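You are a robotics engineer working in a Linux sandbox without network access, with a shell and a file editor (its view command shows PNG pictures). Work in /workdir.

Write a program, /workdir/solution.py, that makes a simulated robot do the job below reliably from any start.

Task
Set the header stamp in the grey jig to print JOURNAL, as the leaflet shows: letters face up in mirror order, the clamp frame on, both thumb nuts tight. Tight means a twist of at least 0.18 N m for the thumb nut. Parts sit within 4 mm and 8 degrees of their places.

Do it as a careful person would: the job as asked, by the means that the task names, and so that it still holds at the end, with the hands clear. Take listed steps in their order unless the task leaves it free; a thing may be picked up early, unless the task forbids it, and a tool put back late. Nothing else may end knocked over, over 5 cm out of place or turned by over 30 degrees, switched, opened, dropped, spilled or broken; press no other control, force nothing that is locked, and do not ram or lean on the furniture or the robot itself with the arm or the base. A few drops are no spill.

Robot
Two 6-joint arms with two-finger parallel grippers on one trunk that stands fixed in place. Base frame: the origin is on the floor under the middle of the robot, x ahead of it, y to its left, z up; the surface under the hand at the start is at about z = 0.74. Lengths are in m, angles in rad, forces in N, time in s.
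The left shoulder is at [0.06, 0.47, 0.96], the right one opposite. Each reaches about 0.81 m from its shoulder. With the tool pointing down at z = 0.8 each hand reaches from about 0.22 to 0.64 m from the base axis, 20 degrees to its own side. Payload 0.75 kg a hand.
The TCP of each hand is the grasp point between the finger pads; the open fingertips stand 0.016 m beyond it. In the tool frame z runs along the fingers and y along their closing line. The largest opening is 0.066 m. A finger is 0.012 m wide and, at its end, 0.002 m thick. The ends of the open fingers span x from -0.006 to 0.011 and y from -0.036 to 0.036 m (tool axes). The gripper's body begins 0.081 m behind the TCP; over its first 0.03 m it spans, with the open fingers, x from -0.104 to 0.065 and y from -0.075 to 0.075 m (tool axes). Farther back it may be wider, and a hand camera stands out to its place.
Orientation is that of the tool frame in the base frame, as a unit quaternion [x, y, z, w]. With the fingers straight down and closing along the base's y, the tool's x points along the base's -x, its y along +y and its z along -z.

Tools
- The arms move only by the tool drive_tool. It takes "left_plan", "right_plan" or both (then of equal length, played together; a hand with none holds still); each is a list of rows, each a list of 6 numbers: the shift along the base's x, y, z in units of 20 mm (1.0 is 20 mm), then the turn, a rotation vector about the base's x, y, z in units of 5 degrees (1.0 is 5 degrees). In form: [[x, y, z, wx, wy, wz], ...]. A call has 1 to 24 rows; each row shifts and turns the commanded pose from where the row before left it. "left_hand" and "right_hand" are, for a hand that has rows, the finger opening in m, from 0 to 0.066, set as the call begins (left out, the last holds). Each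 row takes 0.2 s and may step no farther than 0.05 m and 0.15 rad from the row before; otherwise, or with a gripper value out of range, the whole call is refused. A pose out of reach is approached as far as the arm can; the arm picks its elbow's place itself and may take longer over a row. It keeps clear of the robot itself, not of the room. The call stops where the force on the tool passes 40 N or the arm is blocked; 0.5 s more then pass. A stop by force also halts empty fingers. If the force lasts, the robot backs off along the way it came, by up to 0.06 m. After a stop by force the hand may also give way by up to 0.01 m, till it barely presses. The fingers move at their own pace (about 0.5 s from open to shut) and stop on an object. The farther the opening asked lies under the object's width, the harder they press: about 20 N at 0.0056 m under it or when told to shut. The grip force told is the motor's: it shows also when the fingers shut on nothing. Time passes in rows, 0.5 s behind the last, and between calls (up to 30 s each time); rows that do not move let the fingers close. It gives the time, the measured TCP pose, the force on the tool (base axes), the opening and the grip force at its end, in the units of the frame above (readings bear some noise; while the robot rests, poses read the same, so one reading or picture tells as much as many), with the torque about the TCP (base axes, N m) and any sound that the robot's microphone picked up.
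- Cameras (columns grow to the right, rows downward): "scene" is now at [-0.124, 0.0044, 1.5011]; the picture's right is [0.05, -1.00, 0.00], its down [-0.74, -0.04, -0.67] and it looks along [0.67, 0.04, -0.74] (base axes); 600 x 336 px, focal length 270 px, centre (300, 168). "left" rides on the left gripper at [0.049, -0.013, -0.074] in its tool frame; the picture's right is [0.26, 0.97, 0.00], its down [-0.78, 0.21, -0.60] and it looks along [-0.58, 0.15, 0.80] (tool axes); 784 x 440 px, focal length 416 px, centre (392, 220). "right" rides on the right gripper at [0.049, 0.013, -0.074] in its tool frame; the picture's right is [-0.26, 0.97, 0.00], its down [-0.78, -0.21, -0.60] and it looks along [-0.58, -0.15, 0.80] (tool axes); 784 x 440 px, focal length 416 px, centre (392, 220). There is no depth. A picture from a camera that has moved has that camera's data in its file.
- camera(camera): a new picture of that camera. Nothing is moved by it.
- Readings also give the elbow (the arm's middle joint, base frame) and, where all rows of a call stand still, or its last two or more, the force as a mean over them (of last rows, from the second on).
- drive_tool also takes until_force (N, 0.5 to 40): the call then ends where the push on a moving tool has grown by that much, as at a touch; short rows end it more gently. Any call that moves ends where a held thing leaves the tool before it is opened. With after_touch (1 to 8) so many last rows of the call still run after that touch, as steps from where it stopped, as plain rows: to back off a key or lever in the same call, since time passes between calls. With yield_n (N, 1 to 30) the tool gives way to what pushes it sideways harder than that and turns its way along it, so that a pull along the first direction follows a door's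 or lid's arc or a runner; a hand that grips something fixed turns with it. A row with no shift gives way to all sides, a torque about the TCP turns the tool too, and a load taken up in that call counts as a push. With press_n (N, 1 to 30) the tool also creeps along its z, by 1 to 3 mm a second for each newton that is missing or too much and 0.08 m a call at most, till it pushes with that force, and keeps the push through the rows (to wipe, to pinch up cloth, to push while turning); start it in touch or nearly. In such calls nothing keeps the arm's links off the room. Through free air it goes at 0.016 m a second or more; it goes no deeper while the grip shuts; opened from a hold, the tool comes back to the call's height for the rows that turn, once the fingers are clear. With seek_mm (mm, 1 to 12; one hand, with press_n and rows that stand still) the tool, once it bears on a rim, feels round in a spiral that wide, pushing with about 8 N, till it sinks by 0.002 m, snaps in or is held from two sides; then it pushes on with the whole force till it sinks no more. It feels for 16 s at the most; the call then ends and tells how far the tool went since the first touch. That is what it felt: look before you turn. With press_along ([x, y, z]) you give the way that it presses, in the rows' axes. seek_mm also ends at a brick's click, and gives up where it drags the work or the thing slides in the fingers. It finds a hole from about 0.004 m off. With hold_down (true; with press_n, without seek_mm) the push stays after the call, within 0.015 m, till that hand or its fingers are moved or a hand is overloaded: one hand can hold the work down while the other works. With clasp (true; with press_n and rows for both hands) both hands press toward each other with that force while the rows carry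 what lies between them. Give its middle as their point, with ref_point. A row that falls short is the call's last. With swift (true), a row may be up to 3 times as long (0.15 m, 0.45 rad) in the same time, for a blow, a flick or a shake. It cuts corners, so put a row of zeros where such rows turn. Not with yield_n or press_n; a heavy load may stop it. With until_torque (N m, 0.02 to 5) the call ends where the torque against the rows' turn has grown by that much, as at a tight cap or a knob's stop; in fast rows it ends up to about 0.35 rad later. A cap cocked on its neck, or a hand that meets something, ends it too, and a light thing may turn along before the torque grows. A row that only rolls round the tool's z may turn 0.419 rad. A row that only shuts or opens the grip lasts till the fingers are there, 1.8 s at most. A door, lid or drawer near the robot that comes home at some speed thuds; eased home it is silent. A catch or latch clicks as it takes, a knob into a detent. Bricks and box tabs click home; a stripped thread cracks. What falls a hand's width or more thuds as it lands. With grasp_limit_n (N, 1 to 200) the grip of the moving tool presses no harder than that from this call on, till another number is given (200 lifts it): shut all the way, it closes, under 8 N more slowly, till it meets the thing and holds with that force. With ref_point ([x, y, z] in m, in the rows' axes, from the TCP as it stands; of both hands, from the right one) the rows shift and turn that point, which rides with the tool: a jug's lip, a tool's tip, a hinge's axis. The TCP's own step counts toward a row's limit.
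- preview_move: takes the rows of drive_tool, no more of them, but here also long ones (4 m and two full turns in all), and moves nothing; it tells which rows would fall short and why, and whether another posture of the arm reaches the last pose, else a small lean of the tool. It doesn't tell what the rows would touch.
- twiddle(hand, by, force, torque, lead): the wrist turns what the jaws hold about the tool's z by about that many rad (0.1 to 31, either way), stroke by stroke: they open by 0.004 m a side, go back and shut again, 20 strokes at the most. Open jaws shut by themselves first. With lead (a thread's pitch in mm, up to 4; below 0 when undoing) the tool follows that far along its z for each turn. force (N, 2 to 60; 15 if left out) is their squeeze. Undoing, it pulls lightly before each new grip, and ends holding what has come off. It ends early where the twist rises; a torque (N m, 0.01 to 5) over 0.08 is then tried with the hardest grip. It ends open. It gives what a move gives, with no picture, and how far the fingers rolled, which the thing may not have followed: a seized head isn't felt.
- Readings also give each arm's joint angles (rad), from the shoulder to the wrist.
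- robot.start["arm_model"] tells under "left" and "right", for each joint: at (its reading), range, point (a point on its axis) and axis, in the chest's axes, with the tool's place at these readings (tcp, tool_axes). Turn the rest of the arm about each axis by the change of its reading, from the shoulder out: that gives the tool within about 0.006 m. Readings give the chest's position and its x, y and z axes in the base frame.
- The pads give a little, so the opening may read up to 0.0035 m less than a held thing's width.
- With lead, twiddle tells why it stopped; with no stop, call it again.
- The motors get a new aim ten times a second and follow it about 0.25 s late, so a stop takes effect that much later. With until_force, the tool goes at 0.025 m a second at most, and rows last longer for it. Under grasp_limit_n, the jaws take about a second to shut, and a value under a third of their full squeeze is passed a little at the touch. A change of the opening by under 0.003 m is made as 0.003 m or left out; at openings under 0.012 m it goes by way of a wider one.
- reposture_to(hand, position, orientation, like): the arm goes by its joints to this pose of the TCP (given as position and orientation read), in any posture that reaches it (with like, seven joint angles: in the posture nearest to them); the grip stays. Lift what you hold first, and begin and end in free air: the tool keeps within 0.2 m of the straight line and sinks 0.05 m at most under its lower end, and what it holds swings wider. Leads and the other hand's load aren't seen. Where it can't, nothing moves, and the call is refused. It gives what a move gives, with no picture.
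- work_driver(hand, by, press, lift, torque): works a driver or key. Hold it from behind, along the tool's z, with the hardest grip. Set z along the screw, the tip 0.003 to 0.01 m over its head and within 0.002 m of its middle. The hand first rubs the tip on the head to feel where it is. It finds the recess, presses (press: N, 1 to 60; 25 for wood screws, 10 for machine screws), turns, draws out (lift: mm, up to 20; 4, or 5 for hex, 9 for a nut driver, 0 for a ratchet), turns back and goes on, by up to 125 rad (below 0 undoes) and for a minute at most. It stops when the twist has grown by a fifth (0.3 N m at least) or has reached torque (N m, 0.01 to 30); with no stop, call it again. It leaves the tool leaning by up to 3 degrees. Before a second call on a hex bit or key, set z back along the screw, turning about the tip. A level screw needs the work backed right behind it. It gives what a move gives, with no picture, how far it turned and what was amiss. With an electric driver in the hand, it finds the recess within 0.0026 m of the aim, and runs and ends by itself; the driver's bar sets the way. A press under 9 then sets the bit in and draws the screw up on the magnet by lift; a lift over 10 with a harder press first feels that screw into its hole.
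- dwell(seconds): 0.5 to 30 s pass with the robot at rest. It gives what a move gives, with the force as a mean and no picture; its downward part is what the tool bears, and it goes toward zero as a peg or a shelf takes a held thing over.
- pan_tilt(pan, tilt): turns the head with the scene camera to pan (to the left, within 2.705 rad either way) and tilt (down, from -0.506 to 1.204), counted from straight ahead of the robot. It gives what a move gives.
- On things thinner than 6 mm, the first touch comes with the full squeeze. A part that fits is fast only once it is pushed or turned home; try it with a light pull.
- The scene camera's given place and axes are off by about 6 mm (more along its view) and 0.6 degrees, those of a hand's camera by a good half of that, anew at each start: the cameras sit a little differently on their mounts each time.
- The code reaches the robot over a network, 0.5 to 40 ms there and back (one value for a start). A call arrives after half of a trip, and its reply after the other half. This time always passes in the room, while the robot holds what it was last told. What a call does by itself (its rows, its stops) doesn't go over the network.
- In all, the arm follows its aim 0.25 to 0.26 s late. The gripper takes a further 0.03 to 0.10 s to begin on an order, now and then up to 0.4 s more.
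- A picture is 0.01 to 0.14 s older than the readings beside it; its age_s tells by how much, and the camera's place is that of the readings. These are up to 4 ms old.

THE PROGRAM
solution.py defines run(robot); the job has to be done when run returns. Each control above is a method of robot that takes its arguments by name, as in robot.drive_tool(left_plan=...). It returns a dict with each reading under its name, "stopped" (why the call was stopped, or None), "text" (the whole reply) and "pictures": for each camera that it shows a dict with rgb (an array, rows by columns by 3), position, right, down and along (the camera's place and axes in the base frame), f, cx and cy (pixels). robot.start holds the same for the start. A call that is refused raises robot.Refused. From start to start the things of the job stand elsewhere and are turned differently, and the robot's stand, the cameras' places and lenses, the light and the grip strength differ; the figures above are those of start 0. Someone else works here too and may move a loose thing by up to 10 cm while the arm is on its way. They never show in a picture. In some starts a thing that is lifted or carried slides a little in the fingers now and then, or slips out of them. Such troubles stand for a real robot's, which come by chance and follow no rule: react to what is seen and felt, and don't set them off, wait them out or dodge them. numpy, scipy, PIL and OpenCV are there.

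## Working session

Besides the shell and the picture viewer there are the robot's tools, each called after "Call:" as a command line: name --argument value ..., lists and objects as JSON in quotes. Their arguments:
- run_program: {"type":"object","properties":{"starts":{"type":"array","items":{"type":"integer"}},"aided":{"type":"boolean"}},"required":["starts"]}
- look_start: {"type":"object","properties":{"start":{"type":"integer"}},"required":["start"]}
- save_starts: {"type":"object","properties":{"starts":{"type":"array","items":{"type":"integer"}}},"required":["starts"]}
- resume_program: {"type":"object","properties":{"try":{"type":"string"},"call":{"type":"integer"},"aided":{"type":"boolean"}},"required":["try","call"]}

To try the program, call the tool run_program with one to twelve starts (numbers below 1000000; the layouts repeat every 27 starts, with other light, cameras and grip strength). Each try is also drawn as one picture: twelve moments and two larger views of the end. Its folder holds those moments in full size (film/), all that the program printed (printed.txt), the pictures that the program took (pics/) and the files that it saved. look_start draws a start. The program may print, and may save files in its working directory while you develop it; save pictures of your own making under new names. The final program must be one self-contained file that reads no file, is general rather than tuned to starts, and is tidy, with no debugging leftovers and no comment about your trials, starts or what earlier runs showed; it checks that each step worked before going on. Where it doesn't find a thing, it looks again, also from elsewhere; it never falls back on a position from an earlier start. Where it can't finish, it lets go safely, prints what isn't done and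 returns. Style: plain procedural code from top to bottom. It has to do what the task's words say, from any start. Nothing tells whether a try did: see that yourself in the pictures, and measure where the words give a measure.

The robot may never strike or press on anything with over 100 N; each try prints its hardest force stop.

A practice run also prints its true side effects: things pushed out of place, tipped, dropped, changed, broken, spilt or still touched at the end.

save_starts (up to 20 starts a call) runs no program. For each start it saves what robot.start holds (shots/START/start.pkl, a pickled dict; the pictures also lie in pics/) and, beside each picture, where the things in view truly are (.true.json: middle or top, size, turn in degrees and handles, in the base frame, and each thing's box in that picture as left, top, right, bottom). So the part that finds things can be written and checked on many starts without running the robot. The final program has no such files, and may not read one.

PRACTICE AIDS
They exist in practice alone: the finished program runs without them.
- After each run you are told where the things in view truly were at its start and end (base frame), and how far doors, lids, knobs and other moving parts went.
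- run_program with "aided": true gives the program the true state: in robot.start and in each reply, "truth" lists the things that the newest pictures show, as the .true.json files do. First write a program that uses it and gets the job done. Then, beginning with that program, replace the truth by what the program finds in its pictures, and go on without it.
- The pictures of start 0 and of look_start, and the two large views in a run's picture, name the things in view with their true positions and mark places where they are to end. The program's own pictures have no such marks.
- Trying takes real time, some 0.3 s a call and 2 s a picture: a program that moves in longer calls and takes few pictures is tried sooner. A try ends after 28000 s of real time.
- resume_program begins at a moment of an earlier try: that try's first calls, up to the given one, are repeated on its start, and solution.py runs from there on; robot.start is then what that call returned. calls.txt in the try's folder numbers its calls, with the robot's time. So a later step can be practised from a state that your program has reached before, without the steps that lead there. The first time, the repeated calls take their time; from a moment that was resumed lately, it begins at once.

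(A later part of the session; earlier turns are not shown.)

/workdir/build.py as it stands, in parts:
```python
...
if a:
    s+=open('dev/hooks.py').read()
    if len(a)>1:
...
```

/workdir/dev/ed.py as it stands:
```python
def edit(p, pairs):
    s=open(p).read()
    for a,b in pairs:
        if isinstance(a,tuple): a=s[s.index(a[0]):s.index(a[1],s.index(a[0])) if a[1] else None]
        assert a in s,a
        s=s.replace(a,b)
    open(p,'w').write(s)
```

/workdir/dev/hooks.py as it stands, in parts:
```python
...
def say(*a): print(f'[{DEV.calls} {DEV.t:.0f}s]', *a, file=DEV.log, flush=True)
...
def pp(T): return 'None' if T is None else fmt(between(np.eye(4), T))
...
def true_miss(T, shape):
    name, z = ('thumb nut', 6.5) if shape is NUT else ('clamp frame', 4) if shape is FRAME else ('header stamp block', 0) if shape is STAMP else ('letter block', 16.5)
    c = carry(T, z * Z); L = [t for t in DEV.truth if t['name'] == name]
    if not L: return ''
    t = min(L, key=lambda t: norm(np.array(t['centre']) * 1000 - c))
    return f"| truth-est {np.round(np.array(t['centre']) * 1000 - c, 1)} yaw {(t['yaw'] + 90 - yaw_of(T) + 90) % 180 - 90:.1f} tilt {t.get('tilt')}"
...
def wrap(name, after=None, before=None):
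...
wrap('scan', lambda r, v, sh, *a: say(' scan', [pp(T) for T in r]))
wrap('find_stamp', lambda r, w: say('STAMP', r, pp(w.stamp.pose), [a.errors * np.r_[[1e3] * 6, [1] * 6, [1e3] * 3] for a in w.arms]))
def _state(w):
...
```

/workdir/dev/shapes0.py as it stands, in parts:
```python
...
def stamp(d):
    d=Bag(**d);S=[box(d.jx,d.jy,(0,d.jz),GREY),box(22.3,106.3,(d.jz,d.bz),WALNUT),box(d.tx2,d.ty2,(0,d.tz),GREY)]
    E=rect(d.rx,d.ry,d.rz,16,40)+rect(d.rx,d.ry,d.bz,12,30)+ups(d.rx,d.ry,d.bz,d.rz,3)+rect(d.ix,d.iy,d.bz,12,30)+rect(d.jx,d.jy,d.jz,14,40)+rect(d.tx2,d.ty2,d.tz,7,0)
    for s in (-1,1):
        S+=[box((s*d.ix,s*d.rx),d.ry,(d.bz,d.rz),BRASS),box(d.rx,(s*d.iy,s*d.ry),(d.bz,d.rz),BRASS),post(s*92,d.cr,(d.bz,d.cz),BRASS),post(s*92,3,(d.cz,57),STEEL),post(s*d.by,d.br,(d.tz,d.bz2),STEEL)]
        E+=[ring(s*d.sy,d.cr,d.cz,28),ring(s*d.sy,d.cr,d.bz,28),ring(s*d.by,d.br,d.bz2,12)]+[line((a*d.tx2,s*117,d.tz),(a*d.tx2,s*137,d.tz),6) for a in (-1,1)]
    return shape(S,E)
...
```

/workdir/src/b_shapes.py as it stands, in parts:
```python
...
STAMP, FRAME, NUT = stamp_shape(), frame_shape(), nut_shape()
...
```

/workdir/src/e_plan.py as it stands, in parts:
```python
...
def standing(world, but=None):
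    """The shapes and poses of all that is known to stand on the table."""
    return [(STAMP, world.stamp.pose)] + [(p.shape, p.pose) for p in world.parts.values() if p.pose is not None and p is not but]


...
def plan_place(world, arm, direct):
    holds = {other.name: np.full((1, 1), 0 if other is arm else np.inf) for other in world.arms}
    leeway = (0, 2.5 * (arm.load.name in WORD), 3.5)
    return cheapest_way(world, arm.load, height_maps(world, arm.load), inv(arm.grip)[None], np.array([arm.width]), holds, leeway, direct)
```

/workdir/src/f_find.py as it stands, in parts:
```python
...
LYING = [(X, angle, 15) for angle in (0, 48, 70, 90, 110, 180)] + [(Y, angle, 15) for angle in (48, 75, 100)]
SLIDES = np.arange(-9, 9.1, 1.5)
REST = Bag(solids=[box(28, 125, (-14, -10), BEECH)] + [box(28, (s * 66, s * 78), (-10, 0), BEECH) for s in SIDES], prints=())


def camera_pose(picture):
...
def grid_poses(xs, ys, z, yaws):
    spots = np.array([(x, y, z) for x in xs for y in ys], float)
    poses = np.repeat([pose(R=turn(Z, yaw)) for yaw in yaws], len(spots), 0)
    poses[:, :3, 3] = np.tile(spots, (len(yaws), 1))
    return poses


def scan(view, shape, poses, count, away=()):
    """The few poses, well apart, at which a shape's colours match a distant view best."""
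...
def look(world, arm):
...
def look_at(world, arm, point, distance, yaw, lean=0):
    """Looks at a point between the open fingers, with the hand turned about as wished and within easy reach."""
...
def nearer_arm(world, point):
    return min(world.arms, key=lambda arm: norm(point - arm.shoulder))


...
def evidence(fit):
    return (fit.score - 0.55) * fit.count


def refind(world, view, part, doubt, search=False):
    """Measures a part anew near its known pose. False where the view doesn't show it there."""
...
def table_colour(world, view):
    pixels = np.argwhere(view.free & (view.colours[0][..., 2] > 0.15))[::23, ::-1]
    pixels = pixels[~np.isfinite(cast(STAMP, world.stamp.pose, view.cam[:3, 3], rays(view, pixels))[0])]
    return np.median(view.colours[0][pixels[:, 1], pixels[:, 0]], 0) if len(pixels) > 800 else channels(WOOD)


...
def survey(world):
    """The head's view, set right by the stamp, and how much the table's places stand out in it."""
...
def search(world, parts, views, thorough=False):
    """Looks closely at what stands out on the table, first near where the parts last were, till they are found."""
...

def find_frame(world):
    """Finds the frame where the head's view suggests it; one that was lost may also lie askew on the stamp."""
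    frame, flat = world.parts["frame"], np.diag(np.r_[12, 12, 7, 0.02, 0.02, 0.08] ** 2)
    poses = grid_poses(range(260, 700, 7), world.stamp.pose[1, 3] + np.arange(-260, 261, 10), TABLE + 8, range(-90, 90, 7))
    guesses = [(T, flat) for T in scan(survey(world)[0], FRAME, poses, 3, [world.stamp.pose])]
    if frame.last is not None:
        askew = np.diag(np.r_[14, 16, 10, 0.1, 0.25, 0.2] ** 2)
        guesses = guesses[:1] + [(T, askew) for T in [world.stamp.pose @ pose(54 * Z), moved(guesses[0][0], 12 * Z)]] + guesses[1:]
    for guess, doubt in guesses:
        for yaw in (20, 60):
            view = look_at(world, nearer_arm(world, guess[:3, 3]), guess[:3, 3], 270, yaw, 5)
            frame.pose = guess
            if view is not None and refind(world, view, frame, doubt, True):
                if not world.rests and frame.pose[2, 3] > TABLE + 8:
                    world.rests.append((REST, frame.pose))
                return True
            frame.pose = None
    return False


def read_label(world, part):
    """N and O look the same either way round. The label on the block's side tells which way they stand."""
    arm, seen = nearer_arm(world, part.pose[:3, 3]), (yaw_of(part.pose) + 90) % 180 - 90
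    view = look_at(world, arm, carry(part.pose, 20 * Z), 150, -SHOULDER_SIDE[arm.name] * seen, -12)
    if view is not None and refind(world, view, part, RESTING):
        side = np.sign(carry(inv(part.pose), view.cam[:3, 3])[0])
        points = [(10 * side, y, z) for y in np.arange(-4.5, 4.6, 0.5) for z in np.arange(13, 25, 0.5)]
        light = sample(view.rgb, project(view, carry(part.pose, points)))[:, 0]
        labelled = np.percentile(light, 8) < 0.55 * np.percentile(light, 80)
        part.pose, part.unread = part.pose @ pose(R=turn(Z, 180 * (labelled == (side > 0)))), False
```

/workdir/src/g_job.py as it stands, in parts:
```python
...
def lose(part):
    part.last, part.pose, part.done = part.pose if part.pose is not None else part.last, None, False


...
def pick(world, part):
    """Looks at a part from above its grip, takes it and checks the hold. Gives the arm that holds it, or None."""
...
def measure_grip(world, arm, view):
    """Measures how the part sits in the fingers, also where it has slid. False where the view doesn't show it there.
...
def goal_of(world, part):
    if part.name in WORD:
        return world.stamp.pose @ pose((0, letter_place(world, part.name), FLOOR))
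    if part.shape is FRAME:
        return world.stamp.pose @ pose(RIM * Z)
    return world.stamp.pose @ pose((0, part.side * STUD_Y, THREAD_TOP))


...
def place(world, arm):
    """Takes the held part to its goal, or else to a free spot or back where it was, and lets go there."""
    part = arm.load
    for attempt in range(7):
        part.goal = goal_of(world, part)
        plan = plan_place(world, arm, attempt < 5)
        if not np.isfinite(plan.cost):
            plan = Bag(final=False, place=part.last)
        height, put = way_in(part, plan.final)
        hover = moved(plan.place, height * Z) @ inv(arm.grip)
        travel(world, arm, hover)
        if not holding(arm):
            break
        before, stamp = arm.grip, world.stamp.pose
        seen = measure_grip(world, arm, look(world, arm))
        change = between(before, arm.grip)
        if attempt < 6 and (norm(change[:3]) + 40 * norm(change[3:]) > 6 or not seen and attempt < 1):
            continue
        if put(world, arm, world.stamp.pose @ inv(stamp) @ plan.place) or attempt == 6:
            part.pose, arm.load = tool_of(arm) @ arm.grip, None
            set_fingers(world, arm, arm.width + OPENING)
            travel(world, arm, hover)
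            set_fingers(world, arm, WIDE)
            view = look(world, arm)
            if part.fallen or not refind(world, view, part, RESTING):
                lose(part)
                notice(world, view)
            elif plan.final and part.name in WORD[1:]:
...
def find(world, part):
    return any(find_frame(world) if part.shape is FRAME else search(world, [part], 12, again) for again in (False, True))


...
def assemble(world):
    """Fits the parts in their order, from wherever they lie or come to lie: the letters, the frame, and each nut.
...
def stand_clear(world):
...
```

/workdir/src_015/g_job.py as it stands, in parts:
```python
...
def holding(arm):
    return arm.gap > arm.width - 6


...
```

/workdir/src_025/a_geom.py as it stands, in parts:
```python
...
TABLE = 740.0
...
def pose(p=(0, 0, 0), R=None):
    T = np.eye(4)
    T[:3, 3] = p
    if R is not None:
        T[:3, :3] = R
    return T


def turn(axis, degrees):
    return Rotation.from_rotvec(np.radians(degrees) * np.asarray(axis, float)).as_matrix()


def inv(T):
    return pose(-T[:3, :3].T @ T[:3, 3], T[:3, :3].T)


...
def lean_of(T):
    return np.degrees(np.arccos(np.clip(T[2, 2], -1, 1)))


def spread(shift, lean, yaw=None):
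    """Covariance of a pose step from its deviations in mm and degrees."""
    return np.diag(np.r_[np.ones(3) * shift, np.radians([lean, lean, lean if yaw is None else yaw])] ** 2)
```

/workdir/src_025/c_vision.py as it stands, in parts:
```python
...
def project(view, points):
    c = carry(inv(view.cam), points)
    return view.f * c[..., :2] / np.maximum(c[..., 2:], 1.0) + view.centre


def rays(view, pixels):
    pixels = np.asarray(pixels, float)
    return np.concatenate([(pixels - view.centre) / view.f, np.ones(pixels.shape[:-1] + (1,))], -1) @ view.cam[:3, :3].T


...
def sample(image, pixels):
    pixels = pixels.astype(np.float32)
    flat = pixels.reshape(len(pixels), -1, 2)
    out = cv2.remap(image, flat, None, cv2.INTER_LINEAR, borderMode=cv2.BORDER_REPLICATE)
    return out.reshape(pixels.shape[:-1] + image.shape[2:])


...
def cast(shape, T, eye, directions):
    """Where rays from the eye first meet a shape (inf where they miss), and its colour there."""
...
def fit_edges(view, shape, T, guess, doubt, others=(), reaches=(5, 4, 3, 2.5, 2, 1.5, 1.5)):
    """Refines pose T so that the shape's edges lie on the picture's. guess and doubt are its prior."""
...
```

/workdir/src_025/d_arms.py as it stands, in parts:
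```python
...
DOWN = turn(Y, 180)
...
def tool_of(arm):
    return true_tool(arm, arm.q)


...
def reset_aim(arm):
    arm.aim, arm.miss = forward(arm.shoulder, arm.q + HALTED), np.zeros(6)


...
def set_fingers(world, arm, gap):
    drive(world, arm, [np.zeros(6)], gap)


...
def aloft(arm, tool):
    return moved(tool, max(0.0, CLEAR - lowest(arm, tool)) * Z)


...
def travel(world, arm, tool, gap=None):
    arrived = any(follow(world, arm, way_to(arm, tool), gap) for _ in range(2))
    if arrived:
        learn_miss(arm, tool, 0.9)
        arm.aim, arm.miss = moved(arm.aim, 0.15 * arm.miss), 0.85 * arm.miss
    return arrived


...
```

View /workdir/v/a.png

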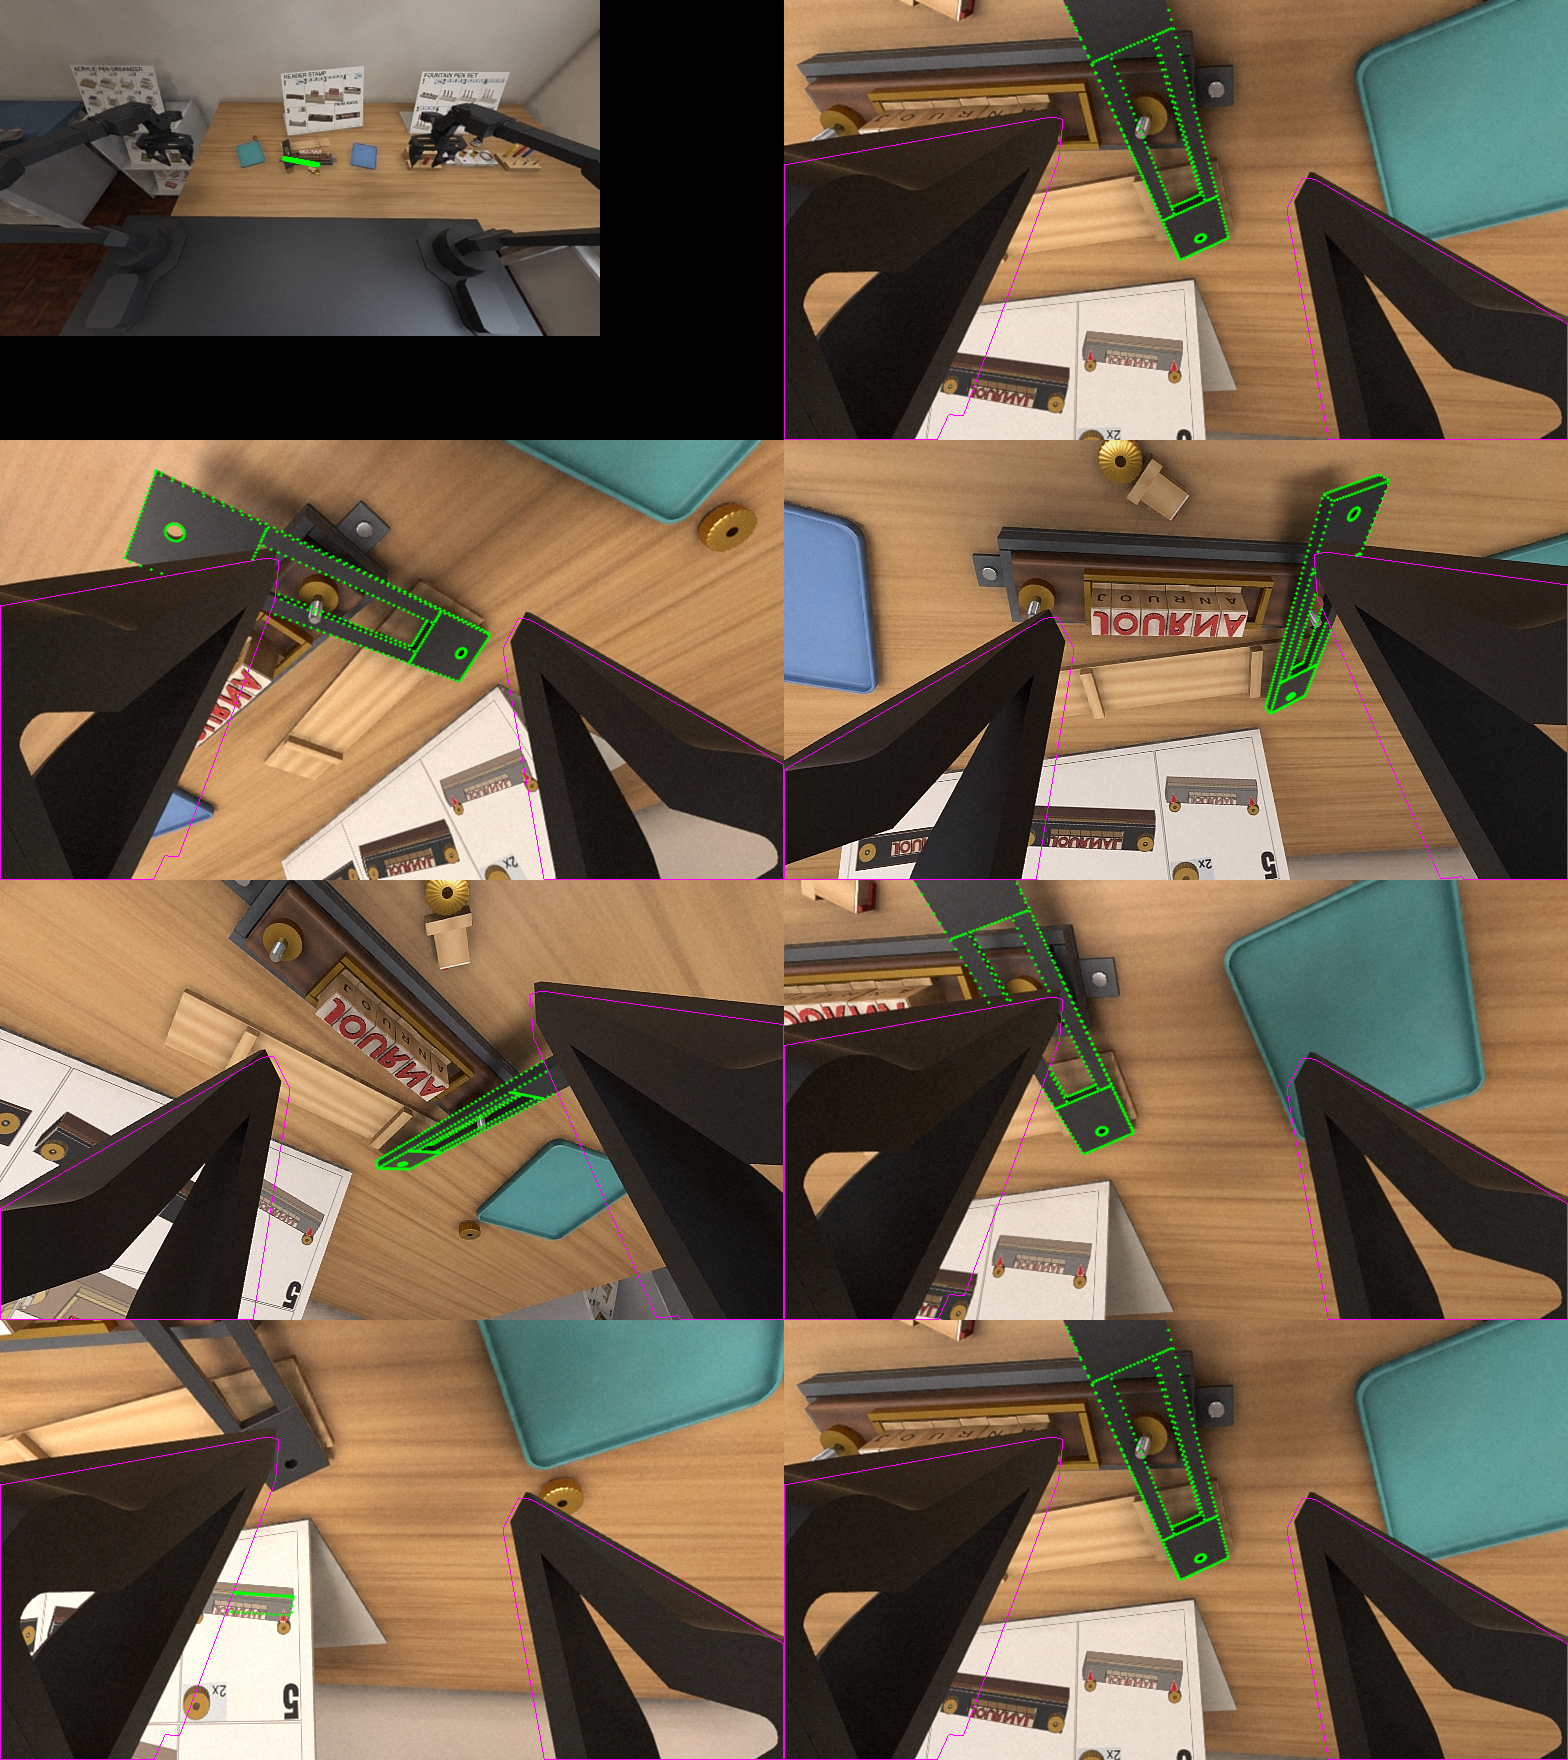

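```bash
cd /workdir; cp -r src src_028; cat > /tmp/e4.py <<'EOF'
exec(open('dev/ed.py').read())
edit('src/f_find.py',[
('''SLIDES = np.arange(-9, 9.1, 1.5)
''','''SLIDES = np.arange(-9, 9.1, 1.5)
ON_FRAME = np.array([(x, y, 4) for x in (-15, 0, 15) for y in range(-100, 101, 10) if x or abs(y) > 60], float)
BESIDE_FRAME = np.array([(x, y, 4) for x in (-28, 0, 28) for y in range(-114, 115, 19) if x or not 50 < abs(y) < 110], float)
'''),
(('def find_frame(world):','def read_label'),'''def find_frame(world):
    """Finds a frame that lies level, where the head's view suggests it."""
    frame, level = world.parts["frame"], np.diag(np.r_[12, 12, 7, 0.02, 0.02, 0.08] ** 2)
    poses = grid_poses(range(260, 700, 7), world.stamp.pose[1, 3] + np.arange(-260, 261, 10), TABLE + 8, range(-90, 90, 7))
    for guess in scan(survey(world)[0], FRAME, poses, 3, [world.stamp.pose]):
        for yaw in (20, 60):
            view = look_at(world, nearer_arm(world, guess[:3, 3]), guess[:3, 3], 270, yaw, 5)
            frame.pose, frame.fallen = guess, False
            if view is not None and refind(world, view, frame, level, True):
                if not world.rests and frame.pose[2, 3] > TABLE + 8:
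                    world.rests.append((REST, frame.pose))
                return True
            frame.pose = None
    return False


def frame_signs(world, view):
    """1 where a view has the frame's colour, -1 where it has another, 0 where the grey jig or a finger hides the answer."""
    lighter, redder, yellower = np.moveaxis(view.colours[0] - table_colour(world, view), -1, 0)
    dark, jig = (np.hypot(redder + 0.18, yellower + 0.36) < 0.18) & (lighter < 0.02), np.zeros(view.free.shape, np.uint8)
    colour = cast(STAMP, world.stamp.pose, view.cam[:3, 3], rays(view, np.argwhere(view.free)[:, ::-1]))[1]
    jig[view.free] = colour[:, 2] > colour[:, 0]
    unknown = dark & (cv2.dilate(jig, np.ones((5, 5), np.uint8)) > 0) | ~view.free
    return np.pad(np.where(unknown, 0, 2.0 * dark - 1)[1:-1, 1:-1], 1).astype(np.float32)


def frame_by_signs(world, views):
    """The pose at which the frame best covers its colour in all these views, searched from coarse to fine."""
    rng, y = np.random.default_rng(len(world.sights)), world.stamp.pose[1, 3]
    low, high = np.array([[270, y - 300, TABLE, -1.6, -0.6, -3], [680, y + 300, TABLE + 70, 1.6, 0.6, 3]])
    tries = rng.uniform(low, high, (30000, 6)) * [1, 1, 1, 0.4, 0.6, 1]
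    for size in np.geomspace(10, 0.7, 14):
        turns = Rotation.from_euler("yxz", tries[:, 3:]).as_matrix()
        on, beside = (points @ turns.transpose(0, 2, 1) + tries[:, None, :3] for points in (ON_FRAME, BESIDE_FRAME))
        foot = on[..., 2].min(1) - TABLE
        worth = -np.abs(foot - 4) / 400 - np.maximum(0, -foot) / 20
        for view in views:
            signs = cv2.GaussianBlur(view.signs, (0, 0), 0.3 + 0.6 * size * view.f / (view.cam[2, 3] - TABLE))
            worth += sample(signs, project(view, on)).mean(1) - 0.5 * np.maximum(0, sample(signs, project(view, beside))).mean(1)
        found, best = pose(tries[worth.argmax(), :3], turns[worth.argmax()]), tries[np.argsort(-worth)[:int(20 + 30 * size)]]
        tries = np.clip(rng.choice(best, 5000) + size * rng.standard_normal((5000, 6)) * [1, 1, 1, 0.04, 0.012, 0.012], low, high)
    return found


def find_fallen_frame(world):
    """Finds a frame that may lie in any way and on anything. Its edges have to fit in two views."""
    frame, views, others = world.parts["frame"], [survey(world)[0]], standing(world)
    views[0].signs = frame_signs(world, views[0])
    guess = frame_by_signs(world, views)
    for yaw in (20, 80, -20, 110, 50):
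        view = look_at(world, nearer_arm(world, guess[:3, 3]), guess[:3, 3], 290, yaw, 5)
        if view is None:
            continue
        view.signs, views = frame_signs(world, view), views + [view]
        guess = frame_by_signs(world, views)
        starts = [guess @ pose((0, slide, 4), turn(Y, angle)) @ pose(-4 * Z) for angle in range(-90, 90, 10) for slide in (-4, 0, 4)]
        fit = max((fit_edges(view, FRAME, T, T, spread(4, 5), others, (6, 5, 5, 4, 3, 2.5, 2, 1.5, 1.5)) for T in starts), key=evidence)
        checks = [fit_edges(earlier, FRAME, fit.pose, fit.pose, spread(1.5, 0.7), others) for earlier in views[1:-1]]
        if evidence(fit) > 20 and any(evidence(check) > 12 for check in checks):
            frame.pose, frame.fallen = fit.pose if fit.pose[2, 2] > 0 else fit.pose @ pose(8 * Z, DOWN), False
            return True
    return False


'''),
])
edit('src/g_job.py',[
('''    part = arm.load
    for attempt in range(7):
        part.goal = goal_of(world, part)
        plan = plan_place(world, arm, attempt < 5)
        if not np.isfinite(plan.cost):
''','''    part, long, seen = arm.load, arm.load.shape is FRAME, True
    if long:
        travel(world, arm, aloft(arm, tool_of(arm)))
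        seen = holding(arm) and measure_grip(world, arm, look(world, arm))
    for attempt in range(7 if holding(arm) else 0):
        part.goal = goal_of(world, part)
        plan = plan_place(world, arm, attempt < 5)
        if not np.isfinite(plan.cost) or long and not seen:
'''),
('''or not seen and attempt < 1):
            continue
        if put(world, arm, world.stamp.pose @ inv(stamp) @ plan.place) or attempt == 6:
''','''or not seen and (plan.final if long else attempt < 1)):
            continue
        if put(world, arm, world.stamp.pose @ inv(stamp) @ plan.place) or attempt == 6:
'''),
('''    """Takes the held part to its goal, or else to a free spot or back where it was, and lets go there."""
''','''    """Takes the held part to its goal, or else to a free spot or back where it was, and lets go there.

    The frame may slide far along the fingers. It goes back whenever it isn't seen in its place there."""
'''),
('''    return any(find_frame(world) if part.shape is FRAME else search(world, [part], 12, again) for again in (False, True))
''','''    if part.shape is FRAME:
        return any(find_fallen_frame(world) or find_frame(world) for _ in range(2))
    return any(search(world, [part], 12, thorough) for thorough in (False, True))
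'''),
])
edit('dev/hooks.py',[
("wrap('find_stamp',","wrap('frame_by_signs', lambda r, w, vs: say('  by signs', pp(r), true_miss(r, FRAME)))\nwrap('find_fallen_frame', lambda r, w: say(' FALLEN FRAME', r, r and (pp(w.parts['frame'].pose), lean_of(w.parts['frame'].pose), true_miss(w.parts['frame'].pose, FRAME))))\nwrap('find_stamp',"),
])
EOF
python3 /tmp/e4.py; cp runs/028_start29/state_245.pkl dev/state_278.pkl; grep "^\[27[6-9]\|^\[280" runs/028_start29/log.txt | cut -c1-150; sed -n 274,282p runs/028_start29/calls.txt
cat > dev/x8.py <<'EOF'

PATIENCE = 1500
def experiment(w):
    global seated
    fr = w.parts['frame']; lose(fr)
    for a in w.arms: reset_aim(a)
    w.parts['first nut'].done = w.parts['second nut'].done = True
    for n, at in enumerate([(22, 8, 75), (-6, -25, 72), None]):
        assemble(w)
        say('CYCLE', n, [p.name for p in w.parts.values() if not p.done])
        if not fr.done or at is None: break
        fr.done, fr.waits, fr.tries = False, True, 0
        keep = seated; seated = lambda w, p: False
        arm = pick(w, fr)
        seated = keep
        if not arm: break
        travel(w, arm, pose(np.array(at) + w.stamp.pose[:3, 3] - fr.last[:3, 3]) @ fr.last @ inv(arm.grip))
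        set_fingers(w, arm, 66); arm.load = None
    stand_clear(w)
EOF
python3 build.py dev dev/state_278.pkl dev/x8.py
```

```text
[276 554s]    ! drive_tool stopped in row 7 (right hand): the held thing left the tool; the commanded pose is now the measured one stopped in row 7 (r
[277 555s]     travel right True [351. -19. 784.] miss 0.6 0.7 -0.2 0.1 -0.0 -0.0 gap 0.0
[278 558s]     travel right True [352. -18. 837.] miss -0.5 0.2 0.7 -0.0 -0.1 -0.0 gap 65.9
[279 562s]     travel right True [ 300. -400.  980.] miss -0.1 -0.3 1.5 -0.2 -0.1 -0.0 gap 65.9
274 546.7 s drive_tool
275 548.2 s drive_tool
276 553.5 s drive_tool
277 555.4 s drive_tool
278 557.8 s drive_tool
279 561.9 s drive_tool
280 562.9 s pan_tilt
281 562.9 s camera
282 574.7 s drive_tool
1872 lines
```

Call:
resume_program --try "028_start29" --call 278 --aided true

```text
start 29: the program ran to its end; ended at 1319 s after 274 calls; force stops 1, the hardest at 40 N; side effects: none; picture: runs/029_start29/film.png
truly, at the start (base frame, m): letter block middle [0.516, 0.21, 0.76], turned -71.0 degrees; letter block middle [0.516, -0.272, 0.76], turned -105.0 degrees; letter block middle [0.58, -0.288, 0.76], turned -105.0 degrees; letter block middle [0.504, -0.32, 0.76], turned -105.0 degrees; letter block middle [0.578, 0.232, 0.76], turned -71.0 degrees; letter block middle [0.499, 0.257, 0.76], turned -71.0 degrees; letter block middle [0.562, 0.279, 0.76], turned -71.0 degrees; clamp frame middle [0.615, -0.02, 0.758], turned -79.0 degrees; thumb nut middle [0.662, 0.248, 0.746], turned -87.0 degrees; thumb nut middle [0.435, -0.07, 0.746], turned -176.0 degrees; header stamp block middle [0.515, -0.03, 0.772], turned -90.0 degrees; teal type tray middle [0.539, 0.244,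 0.745], turned -71.0 degrees; frame rest middle [0.615, -0.02, 0.747], turned -79.0 degrees; blue type tray middle [0.542, -0.304, 0.745], turned -105.0 degrees
truly, at the end (base frame, m): letter block middle [0.515, -0.081, 0.786], turned -90.0 degrees; letter block middle [0.515, -0.066, 0.786], turned -90.0 degrees; letter block middle [0.515, -0.049, 0.786], turned -90.0 degrees; letter block middle [0.515, -0.033, 0.786], turned -90.0 degrees; letter block middle [0.515, -0.016, 0.786], turned -90.0 degrees; letter block middle [0.515, 0.003, 0.786], turned -90.0 degrees; letter block middle [0.515, 0.019, 0.786], turned -90.0 degrees; clamp frame middle [0.515, -0.03, 0.782], turned 90.0 degrees; thumb nut middle [0.434, -0.07, 0.746], turned -176.0 degrees; fountain pen cap middle [0.478, -0.52, 0.777], turned -90.0 degrees; fountain pen cap middle [0.478, -0.565, 0.777], turned -90.0 degrees; nib section middle [0.535, -0.52, 0.784], turned 90.0 degrees; nib section middle [0.535, -0.565, 0.784], turned 90.0 degrees; fountain pen cap middle [0.478, -0.61, 0.777], turned -90.0 degrees; blue type tray middle [0.542, -0.304, 0.745], turned -105.0 degrees; nib holder middle [0.505, -0.565, 0.767], turned -90.0 degrees
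```

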